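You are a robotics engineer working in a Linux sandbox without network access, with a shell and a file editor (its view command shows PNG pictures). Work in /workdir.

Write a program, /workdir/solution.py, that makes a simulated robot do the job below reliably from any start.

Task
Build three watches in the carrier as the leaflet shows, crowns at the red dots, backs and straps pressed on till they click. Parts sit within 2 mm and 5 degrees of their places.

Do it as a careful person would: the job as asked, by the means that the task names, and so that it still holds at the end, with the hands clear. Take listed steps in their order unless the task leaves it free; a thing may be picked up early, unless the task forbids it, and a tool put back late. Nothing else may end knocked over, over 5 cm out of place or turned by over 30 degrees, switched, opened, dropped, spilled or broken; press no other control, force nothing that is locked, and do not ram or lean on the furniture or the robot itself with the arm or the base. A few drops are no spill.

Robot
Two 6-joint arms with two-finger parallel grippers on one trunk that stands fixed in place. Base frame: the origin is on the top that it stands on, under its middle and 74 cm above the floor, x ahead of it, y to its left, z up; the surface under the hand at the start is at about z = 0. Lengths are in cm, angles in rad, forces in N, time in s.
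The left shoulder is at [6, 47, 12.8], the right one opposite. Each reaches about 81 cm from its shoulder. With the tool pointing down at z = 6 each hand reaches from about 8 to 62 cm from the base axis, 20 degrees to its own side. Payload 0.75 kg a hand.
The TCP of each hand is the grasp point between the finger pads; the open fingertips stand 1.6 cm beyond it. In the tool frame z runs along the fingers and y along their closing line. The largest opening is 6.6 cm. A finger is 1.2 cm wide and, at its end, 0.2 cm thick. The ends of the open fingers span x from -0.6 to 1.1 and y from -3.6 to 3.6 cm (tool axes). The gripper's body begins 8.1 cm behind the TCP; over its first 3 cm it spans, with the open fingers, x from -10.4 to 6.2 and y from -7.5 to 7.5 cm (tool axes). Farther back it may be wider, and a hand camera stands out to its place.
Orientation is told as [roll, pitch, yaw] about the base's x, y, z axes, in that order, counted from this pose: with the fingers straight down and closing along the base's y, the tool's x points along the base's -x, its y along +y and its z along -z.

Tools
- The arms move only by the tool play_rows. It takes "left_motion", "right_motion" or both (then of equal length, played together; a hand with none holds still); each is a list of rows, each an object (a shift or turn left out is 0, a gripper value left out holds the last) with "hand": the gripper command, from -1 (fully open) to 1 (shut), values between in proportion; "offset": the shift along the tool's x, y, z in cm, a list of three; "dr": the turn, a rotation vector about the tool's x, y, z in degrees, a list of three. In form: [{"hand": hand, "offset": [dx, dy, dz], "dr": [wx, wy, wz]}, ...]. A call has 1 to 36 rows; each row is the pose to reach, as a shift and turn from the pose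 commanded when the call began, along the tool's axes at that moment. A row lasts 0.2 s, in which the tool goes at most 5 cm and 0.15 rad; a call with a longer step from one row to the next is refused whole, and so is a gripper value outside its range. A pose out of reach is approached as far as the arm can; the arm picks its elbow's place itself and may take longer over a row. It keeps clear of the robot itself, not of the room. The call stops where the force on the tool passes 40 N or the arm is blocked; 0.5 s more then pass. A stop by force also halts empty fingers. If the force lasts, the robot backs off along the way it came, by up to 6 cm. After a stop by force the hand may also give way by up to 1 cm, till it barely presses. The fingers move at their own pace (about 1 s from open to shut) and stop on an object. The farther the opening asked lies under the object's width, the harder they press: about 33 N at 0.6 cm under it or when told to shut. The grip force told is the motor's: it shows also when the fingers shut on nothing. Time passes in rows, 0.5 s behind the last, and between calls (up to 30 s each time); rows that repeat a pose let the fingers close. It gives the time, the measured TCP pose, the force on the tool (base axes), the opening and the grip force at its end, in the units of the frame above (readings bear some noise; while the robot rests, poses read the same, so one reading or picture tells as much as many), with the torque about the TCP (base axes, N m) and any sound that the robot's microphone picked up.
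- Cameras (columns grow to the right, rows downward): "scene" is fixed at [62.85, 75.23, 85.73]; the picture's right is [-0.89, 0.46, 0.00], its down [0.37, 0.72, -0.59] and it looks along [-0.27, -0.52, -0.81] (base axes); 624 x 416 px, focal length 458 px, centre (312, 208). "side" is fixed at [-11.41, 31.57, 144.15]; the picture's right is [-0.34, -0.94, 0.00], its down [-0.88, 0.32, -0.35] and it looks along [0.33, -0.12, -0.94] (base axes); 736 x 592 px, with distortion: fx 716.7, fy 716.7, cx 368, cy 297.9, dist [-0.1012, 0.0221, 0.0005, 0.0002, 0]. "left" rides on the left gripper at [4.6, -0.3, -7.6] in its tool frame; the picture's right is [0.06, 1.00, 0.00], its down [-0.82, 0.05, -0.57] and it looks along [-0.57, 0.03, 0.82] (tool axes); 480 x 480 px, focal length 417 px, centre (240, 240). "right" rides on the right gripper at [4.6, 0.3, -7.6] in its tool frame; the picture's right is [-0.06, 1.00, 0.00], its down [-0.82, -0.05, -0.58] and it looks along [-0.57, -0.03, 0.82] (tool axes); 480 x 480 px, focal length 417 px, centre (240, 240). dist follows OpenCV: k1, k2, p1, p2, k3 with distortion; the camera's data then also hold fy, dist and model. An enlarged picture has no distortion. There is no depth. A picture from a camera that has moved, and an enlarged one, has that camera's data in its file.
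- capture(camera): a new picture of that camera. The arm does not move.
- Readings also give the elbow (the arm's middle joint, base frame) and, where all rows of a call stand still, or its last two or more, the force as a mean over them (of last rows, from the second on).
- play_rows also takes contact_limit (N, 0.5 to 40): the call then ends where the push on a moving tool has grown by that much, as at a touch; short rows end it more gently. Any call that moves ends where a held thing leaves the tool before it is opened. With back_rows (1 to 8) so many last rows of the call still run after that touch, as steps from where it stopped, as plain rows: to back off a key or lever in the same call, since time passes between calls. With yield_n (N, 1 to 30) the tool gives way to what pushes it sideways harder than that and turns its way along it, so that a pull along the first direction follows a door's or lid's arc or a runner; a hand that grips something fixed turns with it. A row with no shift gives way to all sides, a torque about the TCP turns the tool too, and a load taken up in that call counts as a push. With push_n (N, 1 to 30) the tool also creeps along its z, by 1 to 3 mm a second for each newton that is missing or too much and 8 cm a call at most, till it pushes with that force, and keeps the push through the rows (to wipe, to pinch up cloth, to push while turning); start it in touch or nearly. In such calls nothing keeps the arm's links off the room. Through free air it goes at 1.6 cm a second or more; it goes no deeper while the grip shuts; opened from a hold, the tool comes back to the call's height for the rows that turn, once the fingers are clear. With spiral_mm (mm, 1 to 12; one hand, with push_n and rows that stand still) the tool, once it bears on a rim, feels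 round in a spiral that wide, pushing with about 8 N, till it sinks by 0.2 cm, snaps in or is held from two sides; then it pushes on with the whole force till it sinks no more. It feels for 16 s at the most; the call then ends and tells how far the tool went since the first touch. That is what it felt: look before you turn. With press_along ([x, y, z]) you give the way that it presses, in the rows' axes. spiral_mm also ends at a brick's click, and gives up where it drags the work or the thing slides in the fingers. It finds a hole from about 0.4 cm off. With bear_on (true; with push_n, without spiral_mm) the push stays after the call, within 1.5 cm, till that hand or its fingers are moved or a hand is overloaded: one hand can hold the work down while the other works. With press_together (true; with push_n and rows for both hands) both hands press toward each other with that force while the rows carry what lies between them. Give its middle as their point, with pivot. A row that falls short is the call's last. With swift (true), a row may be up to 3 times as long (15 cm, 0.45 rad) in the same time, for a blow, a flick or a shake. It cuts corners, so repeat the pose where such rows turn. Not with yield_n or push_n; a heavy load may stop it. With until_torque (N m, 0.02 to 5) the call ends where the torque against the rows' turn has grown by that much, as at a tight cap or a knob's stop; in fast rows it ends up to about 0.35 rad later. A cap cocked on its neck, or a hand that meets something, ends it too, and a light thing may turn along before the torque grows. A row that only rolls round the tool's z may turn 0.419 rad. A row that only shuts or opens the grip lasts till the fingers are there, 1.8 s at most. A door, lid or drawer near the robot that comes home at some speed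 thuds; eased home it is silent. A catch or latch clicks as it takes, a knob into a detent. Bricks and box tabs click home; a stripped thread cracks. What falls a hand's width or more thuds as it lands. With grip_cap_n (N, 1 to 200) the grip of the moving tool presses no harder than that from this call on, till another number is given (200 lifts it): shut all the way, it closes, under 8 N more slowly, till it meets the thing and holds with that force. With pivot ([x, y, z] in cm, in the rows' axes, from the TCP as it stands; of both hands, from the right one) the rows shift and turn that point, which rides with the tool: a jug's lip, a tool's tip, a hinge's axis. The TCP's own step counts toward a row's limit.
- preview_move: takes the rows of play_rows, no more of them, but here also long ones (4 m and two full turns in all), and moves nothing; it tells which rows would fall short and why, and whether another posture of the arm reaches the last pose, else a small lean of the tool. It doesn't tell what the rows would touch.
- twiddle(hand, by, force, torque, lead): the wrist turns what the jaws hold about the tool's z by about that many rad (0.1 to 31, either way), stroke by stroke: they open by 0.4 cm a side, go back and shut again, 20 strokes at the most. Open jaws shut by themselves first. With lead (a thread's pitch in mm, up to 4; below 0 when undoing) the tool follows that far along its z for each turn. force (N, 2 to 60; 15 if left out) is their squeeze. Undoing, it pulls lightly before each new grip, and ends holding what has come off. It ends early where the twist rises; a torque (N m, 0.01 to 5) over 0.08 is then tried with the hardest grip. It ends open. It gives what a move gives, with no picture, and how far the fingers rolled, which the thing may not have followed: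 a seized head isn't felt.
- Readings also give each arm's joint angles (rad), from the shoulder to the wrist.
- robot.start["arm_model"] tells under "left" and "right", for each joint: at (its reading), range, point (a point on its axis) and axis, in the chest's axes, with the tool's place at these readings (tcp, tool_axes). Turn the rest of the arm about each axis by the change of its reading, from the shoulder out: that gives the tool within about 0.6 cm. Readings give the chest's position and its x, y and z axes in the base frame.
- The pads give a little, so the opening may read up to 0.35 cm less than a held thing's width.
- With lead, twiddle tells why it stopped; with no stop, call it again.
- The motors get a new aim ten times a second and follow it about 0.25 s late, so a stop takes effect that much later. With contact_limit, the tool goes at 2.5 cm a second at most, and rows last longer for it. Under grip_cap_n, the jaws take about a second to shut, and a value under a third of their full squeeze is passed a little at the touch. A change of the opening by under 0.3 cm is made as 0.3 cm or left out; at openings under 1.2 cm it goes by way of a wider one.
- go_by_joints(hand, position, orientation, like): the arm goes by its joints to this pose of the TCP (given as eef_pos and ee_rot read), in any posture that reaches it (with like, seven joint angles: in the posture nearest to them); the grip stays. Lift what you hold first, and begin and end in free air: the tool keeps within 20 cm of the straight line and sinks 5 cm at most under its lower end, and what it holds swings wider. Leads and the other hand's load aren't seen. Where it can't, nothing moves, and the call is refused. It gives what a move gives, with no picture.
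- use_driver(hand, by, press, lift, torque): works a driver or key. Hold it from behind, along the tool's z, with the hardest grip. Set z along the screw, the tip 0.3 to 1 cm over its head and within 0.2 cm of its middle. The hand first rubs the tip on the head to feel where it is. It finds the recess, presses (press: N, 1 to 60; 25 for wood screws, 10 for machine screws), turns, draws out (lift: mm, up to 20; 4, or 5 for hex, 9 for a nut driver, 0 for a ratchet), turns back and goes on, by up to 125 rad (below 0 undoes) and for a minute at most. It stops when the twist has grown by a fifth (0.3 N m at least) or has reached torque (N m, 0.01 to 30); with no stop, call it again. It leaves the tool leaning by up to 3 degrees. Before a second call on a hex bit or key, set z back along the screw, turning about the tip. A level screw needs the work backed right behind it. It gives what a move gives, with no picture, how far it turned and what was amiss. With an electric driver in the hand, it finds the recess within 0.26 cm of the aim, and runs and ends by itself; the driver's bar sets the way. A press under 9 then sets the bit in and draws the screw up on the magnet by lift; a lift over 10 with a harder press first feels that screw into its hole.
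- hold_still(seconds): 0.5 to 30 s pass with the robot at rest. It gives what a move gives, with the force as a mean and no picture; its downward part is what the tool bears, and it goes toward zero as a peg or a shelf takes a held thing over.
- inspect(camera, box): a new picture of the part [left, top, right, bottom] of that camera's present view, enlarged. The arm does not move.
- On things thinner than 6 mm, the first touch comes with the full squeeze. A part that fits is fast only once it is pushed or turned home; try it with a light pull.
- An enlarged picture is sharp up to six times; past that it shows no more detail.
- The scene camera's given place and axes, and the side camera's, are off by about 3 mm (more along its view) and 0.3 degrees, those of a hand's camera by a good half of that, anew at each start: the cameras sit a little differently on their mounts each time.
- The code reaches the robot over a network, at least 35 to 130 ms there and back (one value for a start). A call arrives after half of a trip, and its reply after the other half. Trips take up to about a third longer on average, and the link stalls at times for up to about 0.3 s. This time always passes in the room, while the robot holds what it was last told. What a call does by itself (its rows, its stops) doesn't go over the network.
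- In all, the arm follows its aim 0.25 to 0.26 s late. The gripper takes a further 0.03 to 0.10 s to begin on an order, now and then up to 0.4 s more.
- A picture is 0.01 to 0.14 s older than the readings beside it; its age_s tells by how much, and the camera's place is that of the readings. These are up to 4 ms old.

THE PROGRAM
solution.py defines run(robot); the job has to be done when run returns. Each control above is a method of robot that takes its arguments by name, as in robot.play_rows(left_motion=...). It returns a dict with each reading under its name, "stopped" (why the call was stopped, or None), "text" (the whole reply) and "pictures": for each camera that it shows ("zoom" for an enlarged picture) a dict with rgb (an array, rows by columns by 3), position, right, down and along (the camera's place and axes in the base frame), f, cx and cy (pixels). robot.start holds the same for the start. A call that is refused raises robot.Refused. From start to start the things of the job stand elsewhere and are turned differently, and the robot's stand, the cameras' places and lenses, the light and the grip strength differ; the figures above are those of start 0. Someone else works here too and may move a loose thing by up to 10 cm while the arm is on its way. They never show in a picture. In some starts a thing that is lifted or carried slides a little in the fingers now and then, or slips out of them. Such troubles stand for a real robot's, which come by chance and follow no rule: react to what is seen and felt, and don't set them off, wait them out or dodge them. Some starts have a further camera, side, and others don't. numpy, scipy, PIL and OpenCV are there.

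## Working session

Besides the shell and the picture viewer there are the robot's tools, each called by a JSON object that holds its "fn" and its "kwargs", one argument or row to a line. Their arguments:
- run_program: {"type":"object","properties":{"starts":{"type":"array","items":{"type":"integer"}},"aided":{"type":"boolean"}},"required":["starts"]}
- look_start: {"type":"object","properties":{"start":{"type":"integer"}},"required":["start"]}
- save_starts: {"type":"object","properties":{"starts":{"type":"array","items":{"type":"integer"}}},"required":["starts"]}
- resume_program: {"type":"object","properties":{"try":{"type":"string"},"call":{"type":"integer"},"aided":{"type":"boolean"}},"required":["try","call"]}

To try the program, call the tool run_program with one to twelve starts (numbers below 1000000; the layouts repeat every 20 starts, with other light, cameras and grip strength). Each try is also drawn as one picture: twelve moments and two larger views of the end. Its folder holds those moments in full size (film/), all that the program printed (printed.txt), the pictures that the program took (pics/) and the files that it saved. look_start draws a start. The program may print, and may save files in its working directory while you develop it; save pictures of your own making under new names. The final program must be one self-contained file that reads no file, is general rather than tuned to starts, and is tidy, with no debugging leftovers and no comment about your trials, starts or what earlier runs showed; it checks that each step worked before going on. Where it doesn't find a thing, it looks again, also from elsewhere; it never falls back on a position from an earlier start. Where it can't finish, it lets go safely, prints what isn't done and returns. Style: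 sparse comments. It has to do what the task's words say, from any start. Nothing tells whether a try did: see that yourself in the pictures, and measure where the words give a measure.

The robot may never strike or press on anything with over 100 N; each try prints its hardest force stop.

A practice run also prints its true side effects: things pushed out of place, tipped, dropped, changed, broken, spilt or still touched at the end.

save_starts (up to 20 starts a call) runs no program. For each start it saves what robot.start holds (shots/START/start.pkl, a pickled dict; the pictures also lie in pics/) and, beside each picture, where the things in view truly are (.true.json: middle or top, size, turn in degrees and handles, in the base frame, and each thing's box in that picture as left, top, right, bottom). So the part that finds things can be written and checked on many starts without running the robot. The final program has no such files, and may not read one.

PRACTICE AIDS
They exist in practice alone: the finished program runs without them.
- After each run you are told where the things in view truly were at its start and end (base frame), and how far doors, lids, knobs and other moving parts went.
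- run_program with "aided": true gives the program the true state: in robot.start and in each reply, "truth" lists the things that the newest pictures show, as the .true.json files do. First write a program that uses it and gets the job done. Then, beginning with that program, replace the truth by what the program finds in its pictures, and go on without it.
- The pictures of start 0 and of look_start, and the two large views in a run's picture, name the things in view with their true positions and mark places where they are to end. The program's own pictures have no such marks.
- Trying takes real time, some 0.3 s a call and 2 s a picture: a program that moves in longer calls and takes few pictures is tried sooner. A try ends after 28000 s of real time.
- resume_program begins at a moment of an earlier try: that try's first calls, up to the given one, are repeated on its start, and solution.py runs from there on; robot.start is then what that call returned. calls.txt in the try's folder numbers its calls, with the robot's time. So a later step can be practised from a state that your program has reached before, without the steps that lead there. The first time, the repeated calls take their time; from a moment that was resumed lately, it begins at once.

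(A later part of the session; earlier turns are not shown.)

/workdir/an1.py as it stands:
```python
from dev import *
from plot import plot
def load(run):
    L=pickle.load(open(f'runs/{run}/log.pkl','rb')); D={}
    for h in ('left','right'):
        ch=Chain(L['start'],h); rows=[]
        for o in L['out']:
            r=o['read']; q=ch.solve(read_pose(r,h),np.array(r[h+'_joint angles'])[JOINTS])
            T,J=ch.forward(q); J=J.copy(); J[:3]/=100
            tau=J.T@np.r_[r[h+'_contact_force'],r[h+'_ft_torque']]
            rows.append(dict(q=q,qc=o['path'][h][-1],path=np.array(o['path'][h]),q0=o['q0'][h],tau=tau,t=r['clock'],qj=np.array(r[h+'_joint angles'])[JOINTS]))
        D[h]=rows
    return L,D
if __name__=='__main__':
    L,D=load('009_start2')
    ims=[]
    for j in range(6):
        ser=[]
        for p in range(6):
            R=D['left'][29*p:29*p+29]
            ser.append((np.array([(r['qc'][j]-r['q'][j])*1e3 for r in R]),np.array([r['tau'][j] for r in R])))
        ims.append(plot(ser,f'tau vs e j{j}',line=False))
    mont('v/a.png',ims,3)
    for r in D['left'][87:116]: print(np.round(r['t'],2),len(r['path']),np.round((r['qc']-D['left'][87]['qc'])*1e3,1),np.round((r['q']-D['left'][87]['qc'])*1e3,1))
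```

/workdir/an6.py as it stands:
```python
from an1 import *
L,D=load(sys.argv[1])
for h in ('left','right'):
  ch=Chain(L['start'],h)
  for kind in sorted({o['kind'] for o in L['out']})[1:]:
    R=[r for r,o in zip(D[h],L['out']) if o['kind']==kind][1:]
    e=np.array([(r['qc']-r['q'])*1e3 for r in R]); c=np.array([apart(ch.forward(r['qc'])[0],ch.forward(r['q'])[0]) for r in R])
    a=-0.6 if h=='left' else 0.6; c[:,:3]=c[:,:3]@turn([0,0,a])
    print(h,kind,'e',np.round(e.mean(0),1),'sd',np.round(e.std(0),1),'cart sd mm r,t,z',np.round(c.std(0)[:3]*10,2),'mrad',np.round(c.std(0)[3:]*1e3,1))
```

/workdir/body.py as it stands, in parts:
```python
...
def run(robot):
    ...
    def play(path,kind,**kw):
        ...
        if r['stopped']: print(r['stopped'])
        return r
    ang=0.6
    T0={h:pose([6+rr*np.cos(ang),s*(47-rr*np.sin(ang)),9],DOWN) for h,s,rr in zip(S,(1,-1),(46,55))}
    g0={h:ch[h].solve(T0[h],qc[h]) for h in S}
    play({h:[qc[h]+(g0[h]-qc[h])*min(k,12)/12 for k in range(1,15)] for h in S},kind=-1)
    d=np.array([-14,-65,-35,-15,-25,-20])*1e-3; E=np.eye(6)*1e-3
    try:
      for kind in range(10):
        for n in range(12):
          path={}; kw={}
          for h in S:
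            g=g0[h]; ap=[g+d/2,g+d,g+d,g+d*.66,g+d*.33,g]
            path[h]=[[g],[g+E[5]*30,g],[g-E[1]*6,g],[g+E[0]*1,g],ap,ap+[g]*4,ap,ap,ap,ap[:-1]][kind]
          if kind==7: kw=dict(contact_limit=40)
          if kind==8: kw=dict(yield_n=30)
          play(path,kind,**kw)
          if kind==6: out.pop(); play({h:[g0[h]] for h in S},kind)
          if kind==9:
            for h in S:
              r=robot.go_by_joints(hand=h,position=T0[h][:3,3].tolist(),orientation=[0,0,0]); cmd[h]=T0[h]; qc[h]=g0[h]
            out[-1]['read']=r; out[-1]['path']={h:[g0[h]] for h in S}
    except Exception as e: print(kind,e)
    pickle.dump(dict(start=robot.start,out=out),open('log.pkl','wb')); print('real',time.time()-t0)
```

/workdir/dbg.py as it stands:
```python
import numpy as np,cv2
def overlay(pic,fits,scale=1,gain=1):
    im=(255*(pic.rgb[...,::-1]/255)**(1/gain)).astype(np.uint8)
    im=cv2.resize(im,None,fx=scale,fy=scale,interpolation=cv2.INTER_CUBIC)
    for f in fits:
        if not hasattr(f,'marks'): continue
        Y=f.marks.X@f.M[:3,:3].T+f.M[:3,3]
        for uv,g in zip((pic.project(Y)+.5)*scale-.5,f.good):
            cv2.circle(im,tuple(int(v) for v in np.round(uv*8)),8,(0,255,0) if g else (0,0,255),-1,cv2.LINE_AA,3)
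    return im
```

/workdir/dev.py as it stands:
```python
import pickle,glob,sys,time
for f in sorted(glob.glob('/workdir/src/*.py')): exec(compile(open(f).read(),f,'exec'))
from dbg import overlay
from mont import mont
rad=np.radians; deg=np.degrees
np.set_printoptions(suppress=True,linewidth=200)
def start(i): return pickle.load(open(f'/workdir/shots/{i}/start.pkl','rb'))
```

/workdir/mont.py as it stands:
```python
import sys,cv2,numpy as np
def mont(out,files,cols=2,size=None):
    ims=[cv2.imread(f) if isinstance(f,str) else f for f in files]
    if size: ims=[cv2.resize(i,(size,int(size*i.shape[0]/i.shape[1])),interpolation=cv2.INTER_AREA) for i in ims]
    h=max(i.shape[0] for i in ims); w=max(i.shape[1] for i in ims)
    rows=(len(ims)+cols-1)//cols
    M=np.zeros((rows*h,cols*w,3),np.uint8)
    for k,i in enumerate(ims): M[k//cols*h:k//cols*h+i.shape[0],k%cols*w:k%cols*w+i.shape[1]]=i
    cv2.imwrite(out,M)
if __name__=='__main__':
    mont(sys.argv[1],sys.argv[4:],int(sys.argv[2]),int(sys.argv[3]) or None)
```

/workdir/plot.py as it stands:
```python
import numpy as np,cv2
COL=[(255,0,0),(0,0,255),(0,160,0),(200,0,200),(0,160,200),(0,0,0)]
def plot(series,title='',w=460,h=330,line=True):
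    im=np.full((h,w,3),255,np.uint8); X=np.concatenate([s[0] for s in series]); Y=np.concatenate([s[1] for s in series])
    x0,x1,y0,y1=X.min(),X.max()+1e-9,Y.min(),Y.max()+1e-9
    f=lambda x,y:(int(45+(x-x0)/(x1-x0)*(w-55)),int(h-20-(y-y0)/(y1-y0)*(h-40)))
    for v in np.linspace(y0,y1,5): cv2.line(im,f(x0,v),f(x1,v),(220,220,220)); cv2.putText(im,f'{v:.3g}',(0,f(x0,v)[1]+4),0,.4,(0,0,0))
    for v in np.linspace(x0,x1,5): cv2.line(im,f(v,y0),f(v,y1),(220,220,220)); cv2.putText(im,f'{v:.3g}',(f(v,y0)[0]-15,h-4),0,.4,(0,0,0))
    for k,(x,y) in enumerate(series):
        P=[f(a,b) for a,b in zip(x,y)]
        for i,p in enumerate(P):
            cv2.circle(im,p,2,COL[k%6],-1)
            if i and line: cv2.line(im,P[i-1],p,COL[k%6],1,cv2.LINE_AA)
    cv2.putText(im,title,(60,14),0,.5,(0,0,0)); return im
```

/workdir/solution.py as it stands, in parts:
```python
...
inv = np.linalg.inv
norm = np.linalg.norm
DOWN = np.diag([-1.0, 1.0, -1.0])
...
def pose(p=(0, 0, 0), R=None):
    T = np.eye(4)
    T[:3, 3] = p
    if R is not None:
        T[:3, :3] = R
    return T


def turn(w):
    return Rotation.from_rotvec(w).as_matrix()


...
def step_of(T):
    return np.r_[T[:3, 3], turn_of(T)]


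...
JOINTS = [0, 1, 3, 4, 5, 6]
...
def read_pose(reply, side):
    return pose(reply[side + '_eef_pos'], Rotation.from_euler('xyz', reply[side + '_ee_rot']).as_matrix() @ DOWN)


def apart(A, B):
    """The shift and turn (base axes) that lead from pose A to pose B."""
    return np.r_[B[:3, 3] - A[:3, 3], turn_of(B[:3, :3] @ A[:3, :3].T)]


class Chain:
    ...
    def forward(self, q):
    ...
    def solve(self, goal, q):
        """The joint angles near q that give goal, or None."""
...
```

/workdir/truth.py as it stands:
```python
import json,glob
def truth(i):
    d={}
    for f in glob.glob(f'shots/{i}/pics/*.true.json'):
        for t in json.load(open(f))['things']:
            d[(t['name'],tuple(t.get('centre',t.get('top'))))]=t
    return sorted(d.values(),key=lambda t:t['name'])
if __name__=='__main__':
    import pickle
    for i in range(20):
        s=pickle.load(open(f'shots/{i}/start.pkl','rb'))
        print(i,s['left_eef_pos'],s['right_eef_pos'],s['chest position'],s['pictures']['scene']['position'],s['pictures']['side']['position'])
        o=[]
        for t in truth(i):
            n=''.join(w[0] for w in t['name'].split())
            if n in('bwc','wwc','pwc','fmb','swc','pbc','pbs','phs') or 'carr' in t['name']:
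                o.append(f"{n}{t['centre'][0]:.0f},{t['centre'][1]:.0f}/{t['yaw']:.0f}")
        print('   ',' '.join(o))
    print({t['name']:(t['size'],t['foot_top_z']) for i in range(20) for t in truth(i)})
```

View /workdir/v/a.png

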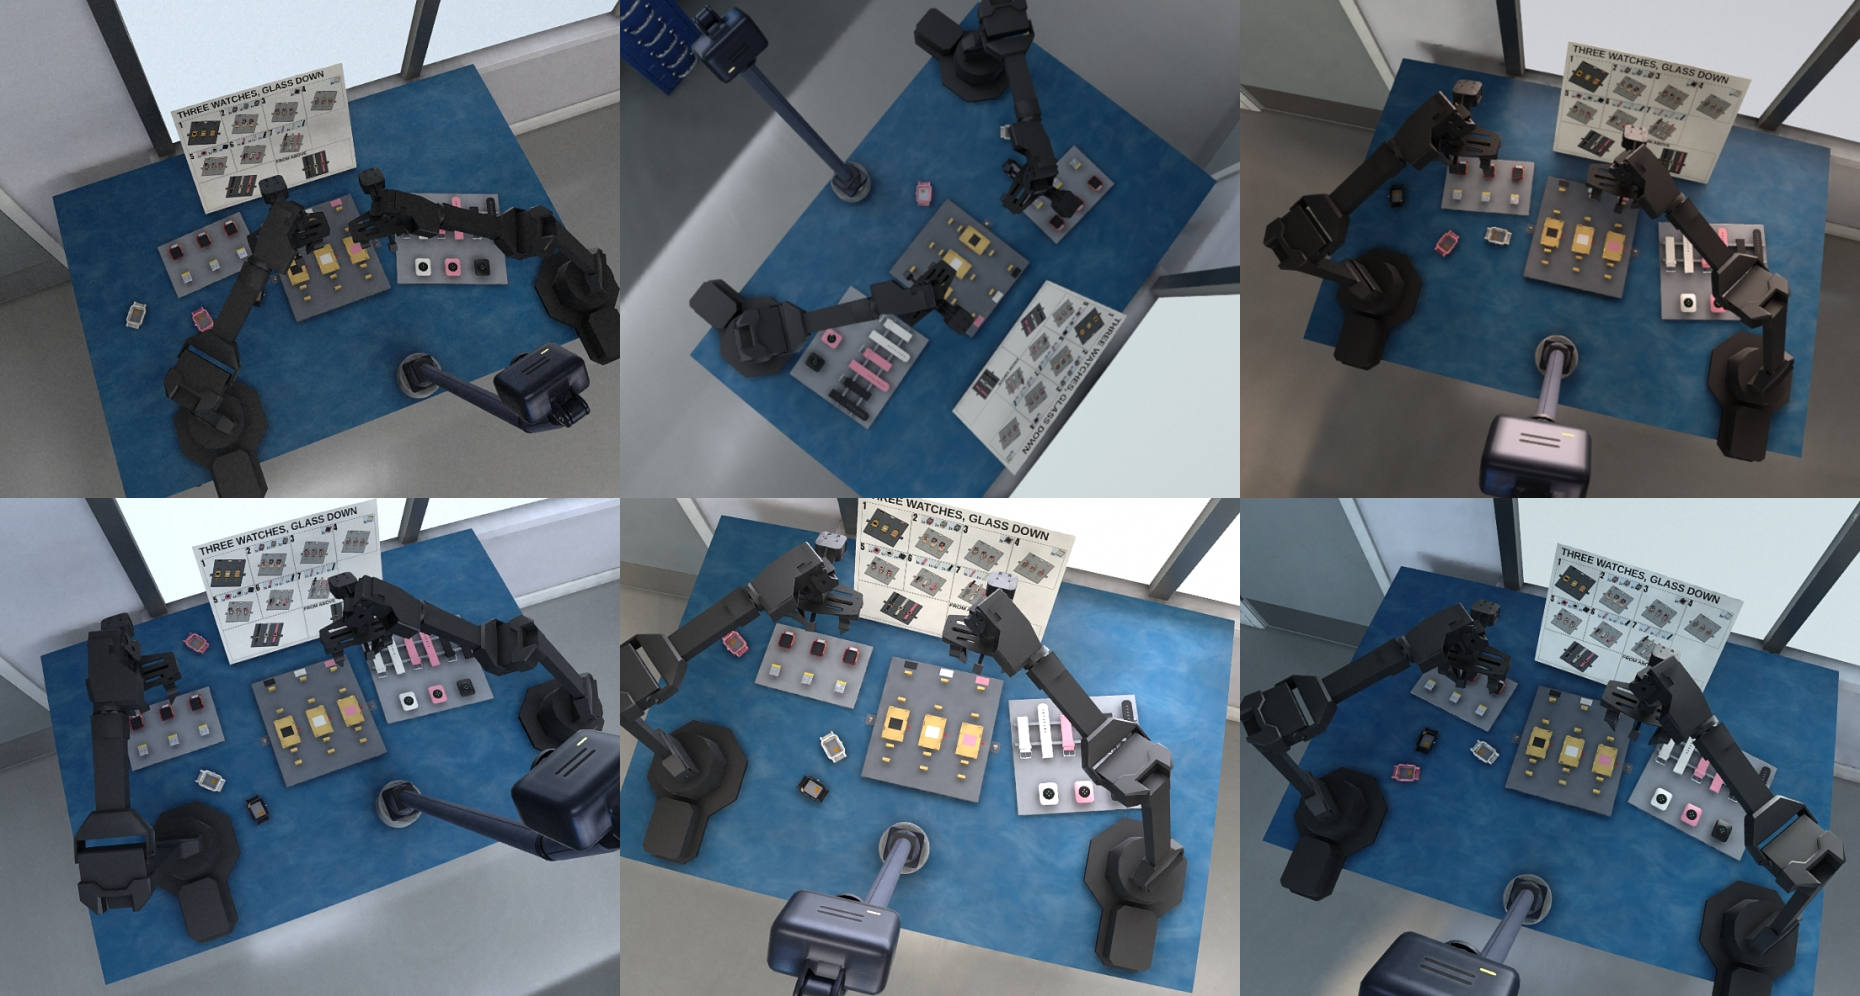

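```bash
cd /workdir; cat geo.py | head -40; cat > an11.py <<'E'
from dev import *
from truth import truth
C=pickle.load(open('carriers.pkl','rb'))
def ray(i,u,v,ox,oy):
    p=start(i)['pictures']['side']; uv=np.array([[[(u-ox)*736/620,(v-oy)*736/620]]],float)
    K=np.array([[p['f'],0,p['cx']],[0,p.get('fy',p['f']),p['cy']],[0,0,1]]); n=cv2.undistortPoints(uv,K,np.array(p['dist'])).ravel()
    return np.array(p['position']),np.array(p['right'])*n[0]+np.array(p['down'])*n[1]+np.array(p['along'])
for i,ox,oy,pairs in [(0,0,0,[((205,213),(171,110)),((356,167),(342,63))]),(2,620,0,[((1047,281),(1127,316)),((953,410),(1016,474))]),(5,1240,0,[((1556,154),(1568,42)),((1709,184),(1750,79))]),(7,0,498,[((229,664),(192,546))]),(11,620,498,[((1044,641),(1075,535))]),(16,1240,498,[((1535,659),(1557,543))])]:
    for b,t in pairs:
        o,d=ray(i,*b,ox,oy); B=o-d*o[2]/d[2]; o,d=ray(i,*t,ox,oy); T=o+d*(B[1]-o[1])/d[1]; print(i,np.round(B,1),np.round(T,1),C[i])
for i in range(20):
    print(i,np.round(C[i],0),[ (t['name'].split()[-1],t['centre'][:2]) for t in truth(i) if t['centre'][0]>44 and t['name'].split()[-1] in('case','board')])
E
python an11.py
```

```text
import numpy as np, cv2, pickle, json
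from scipy.spatial.transform import Rotation as Rot
def loadpic(path):
    p=json.load(open(path[:-4]+'.json')); p={k:(np.array(v) if isinstance(v,list) else v) for k,v in p.items()}
    p['rgb']=cv2.imread(path)[...,::-1].copy(); return p
def camT(p):
    R=np.array([p['right'],p['down'],p['along']],float).T
    u,_,vt=np.linalg.svd(R); T=np.eye(4); T[:3,:3]=u@vt; T[:3,3]=p['position']; return T
def frame(x,y,z,yaw):
    T=np.eye(4); T[:3,:3]=Rot.from_euler('z',yaw,degrees=True).as_matrix(); T[:3,3]=x,y,z; return T
def proj(p,M,X):
    Y=X@M[:3,:3].T+M[:3,3]
    return Y[...,:2]/Y[...,2:]*p['f']+[p['cx']-.5,p['cy']-.5]
def back(p,uv,z,T=None):
    T=camT(p) if T is None else T
    d=T[:3,:3]@[(uv[0]+.5-p['cx'])/p['f'],(uv[1]+.5-p['cy'])/p['f'],1]
    return T[:3,3]+d*(z-T[2,3])/d[2]
def rect(p,M,hx,hy,s,z=0,grid=1.0,c=(0,0),gain=1):
    xs=c[0]+np.arange(-hx,hx,1/s); ys=c[1]-np.arange(-hy,hy,1/s)
    X,Y=np.meshgrid(xs,ys); uv=proj(p,M,np.dstack([X,Y,X*0+z])).astype(np.float32)
    im=cv2.remap(p['rgb'],uv[...,0],uv[...,1],cv2.INTER_CUBIC)[...,::-1].copy()
    if gain!=1: im=(255*(im/255.)**(1/gain)).astype(np.uint8)
    if grid:
        for g in np.arange(-40,40,grid):
            for h in np.arange(-40,40,grid):
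                u,v=int(round((g-xs[0])*s)),int(round((ys[0]-h)*s))
                if 0<=u<im.shape[1] and 0<=v<im.shape[0]: cv2.circle(im,(u,v),2 if (g==0 or h==0) else 1,(0,255,0),-1)
    return im
0 [58.  35.3  0. ] [90.1 35.3  2.5] (np.float64(35.0), np.float64(10.0), np.float64(-90.0))
0 [57.  -6.7  0. ] [71.  -6.7 27.2] (np.float64(35.0), np.float64(10.0), np.float64(-90.0))
2 [56.6 11.7  0. ] [70.8 11.7 28.9] (np.float64(34.5), np.float64(0.0), np.float64(-90.0))
2 [ 57.6 -29.8   0. ] [ 74.1 -29.8  21.9] (np.float64(34.5), np.float64(0.0), np.float64(-90.0))
5 [51.8 12.2  0. ] [61.  12.2 34.1] (np.float64(29.5), np.float64(0.0), np.float64(-90.0))
5 [ 52.8 -29.4   0. ] [ 70.1 -29.4  23. ] (np.float64(29.5), np.float64(0.0), np.float64(-90.0))
7 [47.8 26.1  0. ] [ 297.2   26.1 -222.3] (np.float64(25.0), np.float64(10.0), np.float64(-90.0))
11 [ 52.1 -19.5   0. ] [ 66.8 -19.5  19.5] (np.float64(25.0), np.float64(0.0), np.float64(-90.0))
16 [57.7 15.8  0. ] [77.7 15.8 20.8] (np.float64(35.0), np.float64(0.0), np.float64(-90.0))
0 [ 35.  10. -90.] [('board', [49.9, 45.0]), ('board', [50.6, 37.5]), ('board', [51.3, 30.1])]
1 [ 34. -10. -90.] [('board', [50.1, 25.1]), ('board', [50.2, 17.6]), ('board', [50.2, 10.1])]
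2 [ 34.   0. -90.] [('board', [51.2, 40.1]), ('board', [50.3, 32.7]), ('board', [49.5, 25.2])]
3 [ 34.  -9. -90.] [('board', [48.2, 24.4]), ('board', [48.9, 16.9]), ('board', [49.6, 9.5])]
4 [ 35.  -0. -90.] [('board', [46.1, 36.2]), ('board', [47.2, 28.8]), ('board', [48.4, 21.4])]
5 [ 30.   0. -90.] []
6 [ 34.   0. -90.] [('board', [48.6, 34.4]), ('board', [49.2, 26.9]), ('board', [49.9, 19.4])]
7 [ 25.  10. -90.] [('case', [56.1, 32.2])]
8 [ 36.  -5. -90.] [('board', [50.1, 28.8]), ('board', [50.2, 21.3]), ('board', [50.3, 13.8]), ('case', [48.8, 44.1])]
9 [ 35.   0. -90.] [('case', [60.2, 34.6]), ('board', [49.7, 35.5]), ('board', [49.1, 28.1]), ('board', [48.5, 20.6])]
10 [ 35.  -0. -90.] [('board', [50.1, 35.3]), ('board', [50.3, 27.8]), ('board', [50.4, 20.3])]
11 [ 25.   0. -90.] []
12 [ 30.   6. -90.] [('board', [44.7, 38.8]), ('board', [44.6, 31.3]), ('board', [44.6, 23.8])]
13 [ 35. -10. -90.] [('board', [47.9, 24.3]), ('board', [47.0, 16.9]), ('board', [46.1, 9.4])]
14 [ 26.   6. -90.] []
15 [ 35. -10. -90.] [('board', [49.5, 24.4]), ('board', [48.1, 17.0]), ('board', [46.7, 9.7]), ('case', [45.6, 37.9])]
16 [ 35.   0. -90.] [('board', [49.7, 37.0]), ('board', [48.1, 29.7]), ('board', [46.5, 22.3])]
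17 [ 35.   0. -90.] [('board', [50.9, 33.4]), ('board', [50.4, 25.9]), ('board', [49.9, 18.5])]
18 [ 35.  -0. -90.] [('board', [45.3, 36.3]), ('board', [44.4, 28.9]), ('case', [57.4, 37.3])]
19 [ 30.   0. -92.] [('board', [46.5, 38.0]), ('board', [46.3, 30.5]), ('board', [46.0, 23.0])]
```

```bash
cd /workdir; python - <<'E'
s=open('body.py').read()
a=s.index("      for kind in range(10):"); b=s.index("    except Exception")
s=s[:a]+'''      for kind in range(6):
        for n in range(12):
          path={}; kw={}
          for h in S:
            g=g0[h]; f=[(.6,.36,.22,.13,.08,.05,.03,.015,.007,0),(.5,.15)+tuple(np.linspace(.15,0,13)[1:]),(.6,.36,.22,.13,.08,.05,.03,.015,.007,0),(.66,.33,0),(.5,.15)+tuple(np.linspace(.15,0,5)[1:]),(.5,0)][kind]
            path[h]=[g+d/2,g+d,g+d]+[g+d*k for k in f]
          if kind in (2,3): kw=dict(yield_n=30)
          if kind==5: kw=dict(swift=True)
          play(path,kind,**kw)
'''+s[b:]
open('body.py','w').write(s)
E
cat src/*.py body.py > solution.py
```

```text
(no output)
```

{"fn": "run_program", "kwargs": {
  "starts": [2],
  "aided": true
}}

```text
start 2: the program ran to its end; ended at 199 s after 75 calls; force stops 0; side effects: none; picture: runs/015_start2/film.png
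truly, at the start (base frame, cm): black watch case middle [31.7, 29.5, 0.5], turned -97.0 degrees; framed main board middle [51.2, 40.1, 1.5], turned -96.0 degrees; silver watch cell middle [43.6, 41.0, 1.5], turned -96.0 degrees; white watch case middle [25.0, 37.8, 0.5], turned 127.0 degrees; framed main board middle [50.3, 32.7, 1.5], turned -96.0 degrees; silver watch cell middle [42.8, 33.5, 1.5], turned -96.0 degrees; pink watch case middle [16.7, 9.5, 0.5], turned -144.0 degrees; framed main board middle [49.5, 25.2, 1.5], turned -96.0 degrees; silver watch cell middle [41.9, 26.1, 1.5], turned -96.0 degrees; black back cover middle [22.1, -42.5, 1.6], turned -86.0 degrees; black buckle strap middle [34.3, -41.2, 1.4], turned -86.0 degrees; black holed strap middle [35.9, -45.7, 1.3], turned -86.0 degrees; white back cover middle [21.2, -27.6, 1.6], turned -86.0 degrees; white buckle strap middle [33.1, -22.8, 1.4], turned -86.0 degrees; white holed strap middle [34.8, -27.3, 1.3], turned -86.0 degrees; pink back cover middle [21.6, -35.0, 1.6], turned -86.0 degrees
truly, at the end (base frame, cm): black watch case middle [31.7, 29.5, 0.5], turned -97.0 degrees; framed main board middle [51.2, 40.1, 1.5], turned -96.0 degrees; silver watch cell middle [43.6, 41.0, 1.5], turned -96.0 degrees; white watch case middle [25.0, 37.8, 0.5], turned 127.0 degrees; framed main board middle [50.3, 32.7, 1.5], turned -96.0 degrees; silver watch cell middle [42.8, 33.5, 1.5], turned -96.0 degrees; pink watch case middle [16.7, 9.5, 0.5], turned -144.0 degrees; framed main board middle [49.5, 25.2, 1.5], turned -96.0 degrees; silver watch cell middle [41.9, 26.1, 1.5], turned -96.0 degrees; black back cover middle [22.1, -42.5, 1.6], turned -86.0 degrees; black buckle strap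 middle [34.3, -41.2, 1.4], turned -86.0 degrees; black holed strap middle [35.9, -45.7, 1.3], turned -86.0 degrees; white back cover middle [21.2, -27.6, 1.6], turned -86.0 degrees; white buckle strap middle [33.1, -22.8, 1.4], turned -86.0 degrees; white holed strap middle [34.8, -27.3, 1.3], turned -86.0 degrees; pink back cover middle [21.6, -35.0, 1.6], turned -86.0 degrees
real 101.42139530181885
```

```bash
cd /workdir; python an6.py 015_start2; cat > an12.py <<'E'
from an1 import *
from scipy.optimize import least_squares
for j in range(6):
  print('joint',j)
  for p in range(6):
    o=[]
    for run in ('009_start2','009_start25','009_start47'):
      if run not in globals(): globals()[run]=load(run)
      L,D=globals()[run]
      for h in ('left','right'):
        R=D[h][29*p:29*p+29]
        def res(x):
            r=[]
            for a,b in zip(R[:-1],R[1:]):
                q=a['q'][j]
                for c in b['path'][:,j]: q=np.clip(q,c-x[1]*1e-3,c-x[0]*1e-3)
                r.append((q-b['q'][j])*1e3)
            return np.array(r)
        e=np.array([(r['qc']-r['q'])[j]*1e3 for r in R])
        f=least_squares(res,np.percentile(e,[25,75]),loss='soft_l1',f_scale=2); o.append(np.r_[f.x,res(f.x).std()])
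    o=np.array(o); print('  r',(20,33,45,52,57,42)[p],'lo',np.round(o[:,0]),'hi',np.round(o[:,1]),'sd',np.round(o[:,2].mean(),1))
E
python an12.py
```

```text
left 0 e [ 1.4 -4.2 -4.1  2.1  5.   1.8] sd [0.5 1.2 2.  1.2 1.7 2.8] cart sd mm r,t,z [0.45 0.22 0.53] mrad [1.2 1.5 2.7]
left 1 e [ 2.  -5.5 -3.7  1.1  2.4  3.4] sd [0.7 1.5 2.4 1.6 1.7 1. ] cart sd mm r,t,z [0.68 0.46 0.61] mrad [2.  2.4 1. ]
left 2 e [ 1.  -5.5 -3.4  2.4  4.6  0.4] sd [0.9 1.5 1.1 1.7 2.  3. ] cart sd mm r,t,z [0.58 0.28 0.87] mrad [2.7 3.  2.8]
left 3 e [ 2.4 -5.5  1.9  2.6  3.7  4.6] sd [0.8 1.7 2.7 1.5 1.6 1.1] cart sd mm r,t,z [0.48 0.21 0.29] mrad [1.3 1.4 1. ]
left 4 e [ 1.6 -5.2 -2.2  1.3  4.2  1.4] sd [1.  1.7 2.3 2.6 1.8 2.5] cart sd mm r,t,z [0.64 0.42 0.9 ] mrad [2.9 2.5 2.9]
left 5 e [ 3.  -2.  -1.5  3.   5.4  2.9] sd [1.2 2.7 4.8 2.  3.6 1.8] cart sd mm r,t,z [0.82 0.61 1.01] mrad [2.  1.3 1.3]
right 0 e [ 1.8 -5.1 -5.9  2.   5.1  3.6] sd [0.8 2.  4.3 2.  2.1 1.7] cart sd mm r,t,z [0.69 0.35 0.9 ] mrad [2.7 2.4 1.4]
right 1 e [ 1.5 -6.6 -6.7  2.2  2.3  5. ] sd [0.7 2.4 2.2 1.6 2.8 0.6] cart sd mm r,t,z [0.45 0.25 1.21] mrad [2.9 3.1 0.9]
right 2 e [ 1.7 -7.4 -1.9  3.5  2.1  4.1] sd [0.4 2.2 2.9 1.7 3.2 1. ] cart sd mm r,t,z [0.66 0.29 1.06] mrad [2.5 4.  1. ]
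right 3 e [ 3.3 -6.8  3.7  3.4  3.4  3.9] sd [0.5 2.3 4.3 0.8 3.1 1.2] cart sd mm r,t,z [0.46 0.22 0.2 ] mrad [1.2 1.6 1. ]
right 4 e [ 2.4 -8.4 -0.3  2.1  1.3  5.1] sd [0.7 2.5 2.7 2.  3.4 0.8] cart sd mm r,t,z [0.45 0.32 0.88] mrad [3.  2.9 1. ]
right 5 e [ 3.5 -9.3  9.   4.2  0.5  3.9] sd [1.1 2.2 3.6 1.3 2.  2.2] cart sd mm r,t,z [0.45 0.73 0.55] mrad [1.4 1.6 2.2]
joint 0
  r 20 lo [-0. -3. -3. -2. -0. -4.] hi [2. 4. 2. 3. 1. 3.] sd 2.3
  r 33 lo [-1. -5. -2. -4. -3. -3.] hi [3. 3. 3. 1. 1. 1.] sd 1.4
  r 45 lo [-3. -3. -4. -4. -1. -3.] hi [2. 3. 3. 2. 2. 2.] sd 0.9
  r 52 lo [-3. -5. -2. -4. -4. -1.] hi [ 3.  4.  3.  2.  2. 12.] sd 1.0
  r 57 lo [-2. -3. -4. -4. -3. -3.] hi [4. 5. 3. 3. 2. 7.] sd 0.8
  r 42 lo [-1. -3. -2. -3. -1. -2.] hi [2. 2. 2. 2. 3. 2.] sd 1.1
joint 1
  r 20 lo [-18. -21. -20. -19. -22. -19.] hi [6. 3. 6. 3. 6. 5.] sd 2.2
  r 33 lo [-33. -37. -32. -31. -35. -38.] hi [-2.  0.  0.  0.  1. -2.] sd 2.1
  r 45 lo [-40. -45. -41. -42. -42. -59.] hi [-4. -4.  2. -5.  1. -4.] sd 1.8
  r 52 lo [-46. -56. -69. -55. -45. -48.] hi [-6. 17. -3. 19. 16. -4.] sd 2.9
  r 57 lo [-44. -68. -44. -54. -50. -49.] hi [-8. -5. -6.  0.  6. -5.] sd 3.0
  r 42 lo [-41. -43. -39. -40. -44. -40.] hi [25. -2. -4. -5. -3. -3.] sd 2.0
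joint 2
  r 20 lo [-16. -14. -17. -13. -14. -19.] hi [3. 2. 3. 0. 2. 1.] sd 1.8
  r 33 lo [-10. -15. -14. -13. -10. -17.] hi [2. 2. 1. 1. 2. 3.] sd 2.0
  r 45 lo [-13. -11. -15. -12. -14. -15.] hi [ 3.  2.  2.  3. -0.  6.] sd 2.8
  r 52 lo [ -7.  -7. -13.  -7.  -7. -10.] hi [-4.  3. -1.  2.  1.  0.] sd 3.8
  r 57 lo [ -6.  -6. -20. -10. -12. -12.] hi [-6.  3. -3.  3. -3.  4.] sd 7.8
  r 42 lo [-14. -10. -16.  -9. -15.  -9.] hi [-4.  5. -6. -0. -2.  4.] sd 3.2
joint 3
  r 20 lo [-3. -2. -2. -2. -2. -1.] hi [4. 2. 3. 3. 2. 2.] sd 1.9
  r 33 lo [-3. -2. -3. -2. -1. -1.] hi [3. 5. 3. 3. 3. 1.] sd 2.0
  r 45 lo [-3. -3. -2. -1. -2. -2.] hi [4. 1. 4. 3. 2. 2.] sd 1.8
  r 52 lo [-1. -1. -2. -1. -1. -2.] hi [3. 3. 3. 5. 2. 4.] sd 1.5
  r 57 lo [-1.  2. -2. -1. -0. -0.] hi [2. 3. 2. 5. 2. 3.] sd 1.8
  r 42 lo [-3.  0. -2. -1. -3. -0.] hi [3. 6. 2. 5. 3. 3.] sd 1.9
joint 4
  r 20 lo [-4. -4. -2. -4. -4. -4.] hi [6. 5. 5. 6. 5. 4.] sd 2.3
  r 33 lo [-5. -0. -2. -4. -4. -0.] hi [3. 5. 4. 4. 3. 1.] sd 2.2
  r 45 lo [-1. -3. -5. -3. -2. -4.] hi [6. 3. 4. 3. 2. 5.] sd 2.3
  r 52 lo [-2. -5. -2. -4. -3. -1.] hi [5. 3. 4. 0. 4. 1.] sd 3.3
  r 57 lo [-3. -5. -0. -2.  0. -8.] hi [2. 5. 7. 4. 9. 1.] sd 5.0
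  r 42 lo [-0. -2.  1. -4.  0. -2.] hi [8. 0. 5. 3. 4. 5.] sd 2.8
joint 5
  r 20 lo [ 0. -2. -4.  1. -0. -1.] hi [ 2.  2.  0.  1.  2. -2.] sd 3.4
  r 33 lo [-1. -1.  1. -3. -5. -2.] hi [3. 3. 1. 3. 0. 2.] sd 2.9
  r 45 lo [-2. -3. -1. -4. -1. -3.] hi [3. 4. 1. 3. 2. 1.] sd 2.1
  r 52 lo [-3. -3. -3. -3. -2. -5.] hi [3. 5. 2. 3. 0. 1.] sd 2.2
  r 57 lo [-1. -1. -1. -4. -4. -3.] hi [5. 4. 2. 4. 3. 1.] sd 2.2
  r 42 lo [-2. -3. -2. -4. -3. -1.] hi [4. 3. 2. 3. 4. 3.] sd 1.6
```

```bash
cd /workdir; cat > body.py <<'E'
import pickle,time
def band(ch,q):
    r=norm((ch.forward(q)[0][:3,3]-ch.shoulder)[:2])
    lo=np.array([-3,np.interp(r,[20,33,45,57],[-20,-34,-42,-50]),-13,-2,-3,-3])*1e-3
    hi=np.array([3,np.interp(r,[20,33,45,57],[5,0,-3,-5]),2,3,4.5,3])*1e-3
    return (lo+hi)/2,(hi-lo)/2
def run(robot):
    S=('left','right'); ch={h:Chain(robot.start,h) for h in S}; cmd={}; qc={}; q={}; out=[]; t0=time.time(); rng=np.random.default_rng(2)
    for h,s in zip(S,(1,-1)):
        r=robot.go_by_joints(hand=h,position=[28,28*s,20],orientation=[0,0,0]); cmd[h]=pose([28,28*s,20],DOWN)
        qc[h]=ch[h].solve(cmd[h],np.array(r[h+'_joint angles'])[JOINTS])
    def play(path,tag,**kw):
        for h in S:
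            rows=[]
            for a in path[h]:
                T=ch[h].forward(a)[0]; d=step_of(inv(cmd[h])@T); rows.append({'offset':d[:3].tolist(),'dr':np.degrees(d[3:]).tolist()})
            kw[h+'_motion']=rows; cmd[h]=T
        r=robot.play_rows(**kw); out.append(dict(q0=dict(qc),path=path,read=r,**tag))
        for h in S: qc[h]=path[h][-1]; q[h]=ch[h].solve(read_pose(r,h),qc[h])
        if r['stopped']: print(r['stopped'])
        return r
    ang=0.6
    T0={h:pose([6+rr*np.cos(ang),s*(47-rr*np.sin(ang)),9],DOWN) for h,s,rr in zip(S,(1,-1),(46,55))}
    g0={h:ch[h].solve(T0[h],qc[h]) for h in S}
    play({h:[qc[h]+(g0[h]-qc[h])*min(k,12)/12 for k in range(1,15)] for h in S},dict(kind=-1))
    off=int(robot.start['right_eef_pos'][2]>21.5)
    try:
      for kind in range(5):
        rng=np.random.default_rng(int(robot.start['right_eef_pos'][0]*100))
        for n in range(12):
          v=np.r_[rng.uniform(-.25,.25,2),-(n%3)*[0,1.5,1.0][n%3],rng.uniform(-.02,.02)]
          goal={h:pose(T0[h][:3,3]+v[:3],turn([0,0,v[3]])@DOWN) for h in S}
          for it in range(4):
            path={}
            for h in S:
              g=ch[h].solve(goal[h],q[h]); T,J=ch[h].forward(q[h]); mid,half=band(ch[h],g); dq=g-q[h]
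              miss=apart(T,goal[h])
              if kind>=3 and it>0:
                  w=np.array([1,1,1,3,3,4.]); use=[0,1,4,5] if kind==3 else [0,1,2,5]; dq=np.zeros(6); dq[use]=np.linalg.lstsq(J[:,use]*w[:,None],miss*w,rcond=None)[0]
              move=np.abs(dq)*np.maximum(norm(J[:3],axis=0),4)>0.015
              dq=dq*move; edge=q[h]+dq+mid+np.sign(dq)*half; rest=q[h]+dq+mid; first=q[h]+mid+np.sign(dq)*half
              path[h]=([first,(first+edge)/2] if it==0 else [])+[edge,edge]+([rest] if kind!=2 else [])
            play(path,dict(kind=kind,it=it,goal=goal),**(dict(yield_n=30) if kind else {}))
    except Exception as e: print(kind,e)
    pickle.dump(dict(start=robot.start,out=out),open('log.pkl','wb')); print('real',time.time()-t0)
E
cat src/*.py body.py > solution.py
cat > an13.py <<'E'
from dev import *
Ls=[pickle.load(open(f'runs/{r}/log.pkl','rb')) for r in sys.argv[1:]]
for h in ('left','right'):
  a=-0.6 if h=='left' else 0.6
  for kind in sorted({o['kind'] for o in Ls[0]['out']})[1:]:
    s=''
    E=np.array([apart(o['goal'][h],read_pose(o['read'],h)) for L in Ls for o in L['out'] if o['kind']==kind]); E[:,:3]=E[:,:3]@turn([0,0,a])*10; E[:,3:]*=1e3
    n=max(o['it'] for o in Ls[0]['out'] if o['kind']==kind)+1
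    E=E[:len(E)//n*n].reshape(-1,n,6)
    for it in range(n): s+=' | '+' '.join(f'{v:.2f}' for v in np.sqrt((E[:,it,:3]**2).mean(0)))+f' {np.sqrt((E[:,it,3:]**2).mean()):.0f}'
    ok=(norm(E[...,:2],axis=-1)<0.45)&(np.abs(E[...,2])<0.7)
    print(h[0],kind,s,' ok',np.round(np.maximum.accumulate(ok,1).mean(0),2))
E
```

```text
(no output)
```

{"fn": "run_program", "kwargs": {
  "starts": [2,25],
  "aided": true
}}

```text
start 2: the program ran to its end; ended at 305 s after 243 calls; force stops 0; side effects: none; picture: runs/016_start2/film.png
truly, at the start (base frame, cm): black watch case middle [31.7, 29.5, 0.5], turned -97.0 degrees; framed main board middle [51.2, 40.1, 1.5], turned -96.0 degrees; silver watch cell middle [43.6, 41.0, 1.5], turned -96.0 degrees; white watch case middle [25.0, 37.8, 0.5], turned 127.0 degrees; framed main board middle [50.3, 32.7, 1.5], turned -96.0 degrees; silver watch cell middle [42.8, 33.5, 1.5], turned -96.0 degrees; pink watch case middle [16.7, 9.5, 0.5], turned -144.0 degrees; framed main board middle [49.5, 25.2, 1.5], turned -96.0 degrees; silver watch cell middle [41.9, 26.1, 1.5], turned -96.0 degrees; black back cover middle [22.1, -42.5, 1.6], turned -86.0 degrees; black buckle strap middle [34.3, -41.2, 1.4], turned -86.0 degrees; black holed strap middle [35.9, -45.7, 1.3], turned -86.0 degrees; white back cover middle [21.2, -27.6, 1.6], turned -86.0 degrees; white buckle strap middle [33.1, -22.8, 1.4], turned -86.0 degrees; white holed strap middle [34.8, -27.3, 1.3], turned -86.0 degrees; pink back cover middle [21.6, -35.0, 1.6], turned -86.0 degrees
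truly, at the end (base frame, cm): black watch case middle [31.7, 29.5, 0.5], turned -97.0 degrees; framed main board middle [51.2, 40.1, 1.5], turned -96.0 degrees; silver watch cell middle [43.6, 41.0, 1.5], turned -96.0 degrees; white watch case middle [25.0, 37.8, 0.5], turned 127.0 degrees; framed main board middle [50.3, 32.7, 1.5], turned -96.0 degrees; silver watch cell middle [42.8, 33.5, 1.5], turned -96.0 degrees; pink watch case middle [16.7, 9.5, 0.5], turned -144.0 degrees; framed main board middle [49.5, 25.2, 1.5], turned -96.0 degrees; silver watch cell middle [41.9, 26.1, 1.5], turned -96.0 degrees; black back cover middle [22.1, -42.5, 1.6], turned -86.0 degrees; black buckle strap middle [34.3, -41.2, 1.4], turned -86.0 degrees; black holed strap middle [35.9, -45.7, 1.3], turned -86.0 degrees; white back cover middle [21.2, -27.6, 1.6], turned -86.0 degrees; white buckle strap middle [33.1, -22.8, 1.4], turned -86.0 degrees; white holed strap middle [34.8, -27.3, 1.3], turned -86.0 degrees; pink back cover middle [21.6, -35.0, 1.6], turned -86.0 degrees
real 160.37827491760254

start 25: the program ran to its end; ended at 322 s after 243 calls; force stops 0; side effects: none; picture: runs/016_start25/film.png
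truly, at the start (base frame, cm): black watch case middle [30.9, 50.4, 0.5], turned 108.0 degrees; framed main board middle [41.9, 35.4, 1.5], turned -82.0 degrees; silver watch cell middle [34.4, 34.3, 1.5], turned -82.0 degrees; white watch case middle [26.1, 21.3, 0.5], turned 179.0 degrees; framed main board middle [42.9, 27.9, 1.5], turned -82.0 degrees; silver watch cell middle [35.4, 26.9, 1.5], turned -82.0 degrees; pink watch case middle [21.3, 33.3, 0.5], turned -114.0 degrees; framed main board middle [44.0, 20.5, 1.5], turned -82.0 degrees; silver watch cell middle [36.4, 19.5, 1.5], turned -82.0 degrees; black back cover middle [23.1, -43.4, 1.6], turned -78.0 degrees; black buckle strap middle [35.0, -40.3, 1.4], turned -78.0 degrees; black holed strap middle [37.2, -44.5, 1.3], turned -78.0 degrees; white back cover middle [20.0, -28.7, 1.6], turned -78.0 degrees; white buckle strap middle [31.2, -22.3, 1.4], turned -78.0 degrees; white holed strap middle [33.4, -26.5, 1.3], turned -78.0 degrees; pink back cover middle [21.6, -36.1, 1.6], turned -78.0 degrees
truly, at the end (base frame, cm): black watch case middle [30.9, 50.4, 0.5], turned 108.0 degrees; framed main board middle [41.9, 35.4, 1.5], turned -82.0 degrees; silver watch cell middle [34.4, 34.3, 1.5], turned -82.0 degrees; white watch case middle [26.1, 21.3, 0.5], turned 179.0 degrees; framed main board middle [42.9, 27.9, 1.5], turned -82.0 degrees; silver watch cell middle [35.4, 26.9, 1.5], turned -82.0 degrees; pink watch case middle [21.3, 33.3, 0.5], turned -114.0 degrees; framed main board middle [44.0, 20.5, 1.5], turned -82.0 degrees; silver watch cell middle [36.4, 19.5, 1.5], turned -82.0 degrees; black back cover middle [23.1, -43.4, 1.6], turned -78.0 degrees; black buckle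 strap middle [35.0, -40.3, 1.4], turned -78.0 degrees; black holed strap middle [37.2, -44.5, 1.3], turned -78.0 degrees; white back cover middle [20.0, -28.7, 1.6], turned -78.0 degrees; white buckle strap middle [31.2, -22.3, 1.4], turned -78.0 degrees; white holed strap middle [33.4, -26.5, 1.3], turned -78.0 degrees; pink back cover middle [21.6, -36.1, 1.6], turned -78.0 degrees
real 166.72494506835938
```

```bash
cd /workdir; python an13.py 016_start2 016_start25
```

```text
l 0  | 0.70 0.58 1.02 2 | 0.57 0.50 0.60 2 | 0.50 0.42 0.60 2 | 0.54 0.36 0.39 2  ok [0.04 0.17 0.38 0.54]
l 1  | 1.28 1.25 1.04 3 | 1.16 0.95 0.85 3 | 0.91 0.80 0.68 2 | 0.82 0.74 0.76 3  ok [0.   0.   0.04 0.04]
l 2  | 1.24 1.30 1.38 3 | 1.20 0.81 1.29 3 | 0.62 0.71 0.97 3 | 0.80 0.58 0.95 3  ok [0.   0.04 0.08 0.12]
l 3  | 1.33 1.31 0.95 2 | 0.30 0.91 0.76 5 | 0.36 0.81 0.62 5 | 0.42 0.78 0.65 6  ok [0.   0.12 0.29 0.38]
l 4  | 1.22 1.45 1.01 3 | 0.78 0.92 0.72 3 | 0.88 0.88 0.67 3 | 0.54 0.89 0.55 3  ok [0.04 0.08 0.17 0.21]
r 0  | 0.68 0.63 1.71 3 | 0.59 0.64 1.58 3 | 0.49 0.56 1.13 2 | 0.55 0.49 1.30 2  ok [0.04 0.08 0.12 0.25]
r 1  | 0.32 1.15 1.58 2 | 0.48 1.08 1.33 2 | 0.38 0.95 1.16 2 | 0.39 0.78 1.09 2  ok [0.   0.   0.   0.08]
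r 2  | 0.51 1.20 1.46 3 | 0.60 0.97 1.73 3 | 0.56 0.93 1.64 3 | 0.84 0.66 1.54 3  ok [0.04 0.12 0.17 0.25]
r 3  | 0.47 1.19 1.88 3 | 0.22 1.10 1.20 3 | 0.40 1.03 0.97 3 | 0.34 0.90 0.90 4  ok [0.   0.   0.04 0.08]
r 4  | 0.48 1.10 1.54 3 | 0.37 1.10 1.15 3 | 0.43 1.08 1.35 4 | 0.51 1.04 1.25 4  ok [0.   0.   0.   0.04]
```

```bash
cd /workdir; cat > an14.py <<'E'
from an1 import *
ims=[]
for run in ('016_start2','016_start25'):
  L,D=load(run)
  for h in ('left','right'):
    ch=Chain(L['start'],h)
    E=np.array([apart(o['goal'][h],read_pose(o['read'],h)) for o in L['out'][1:]]); a=-0.6 if h=='left' else 0.6; E[:,:3]=E[:,:3]@turn([0,0,a])*10
    ims.append(plot([(np.arange(len(E)),E[:,i]) for i in range(3)],run+h+' r,t,z',w=1800,h=260))
mont('v/a.png',ims,1)
E
python an14.py
```

```text
(no output)
```

View /workdir/v/a.png

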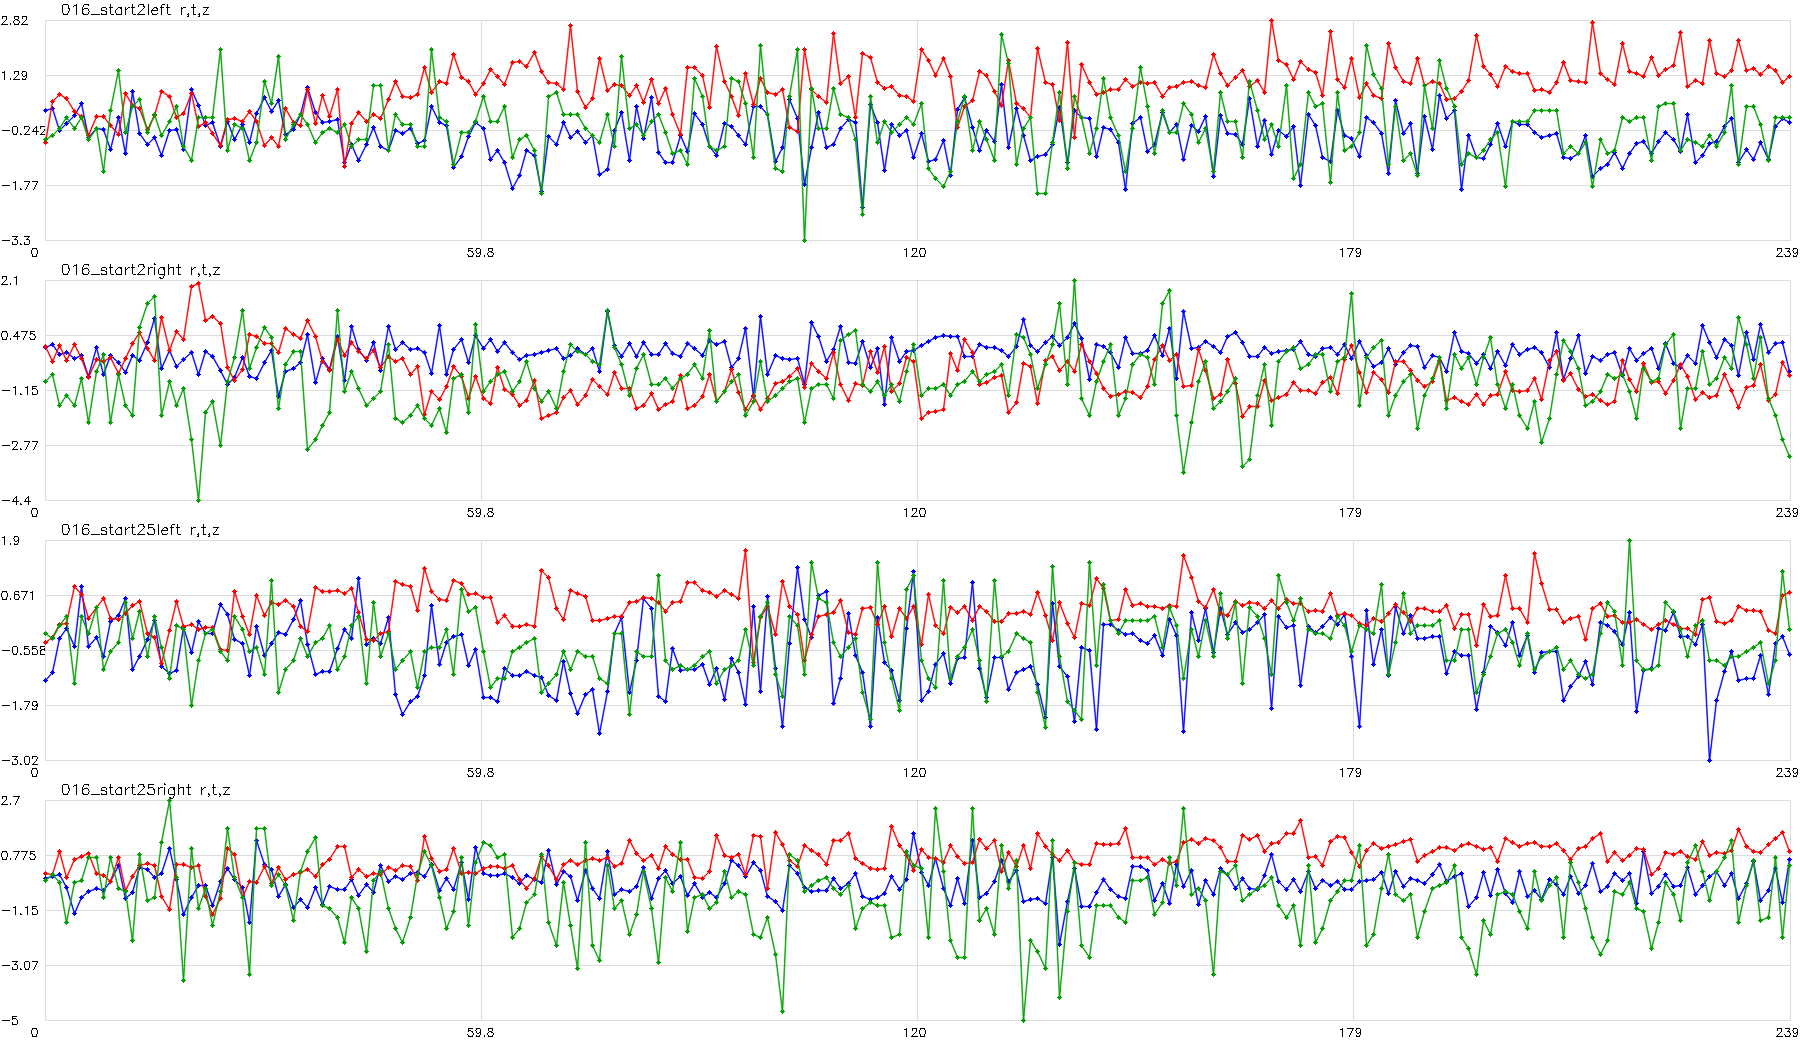

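```bash
cd /workdir; cat > an15.py <<'E'
from an1 import *
ims=[]
DD=[load(run) for run in ('016_start2','016_start25')]
for j in range(6):
  ser=[]
  for L,D in DD:
    for h in ('left','right'):
      x=[];y=[]
      for k in range(50,len(L['out'])):
        a,b=D[h][k-1],D[h][k]; o=L['out'][k]
        if o['it']==0 and j in(1,2,4): continue
        e=b['path'][-2 if o['kind']!=2 else -1][j]
        x.append((e-a['q'][j])*1e3); y.append((b['q'][j]-a['q'][j])*1e3)
      x=np.array(x); y=np.array(y); ser.append((x,y))
  ims.append(plot(ser,f'dq vs edge aim - q, j{j}',line=False,w=620,h=480))
mont('v/a.png',ims,3)
E
python an15.py
```

```text
(no output)
```

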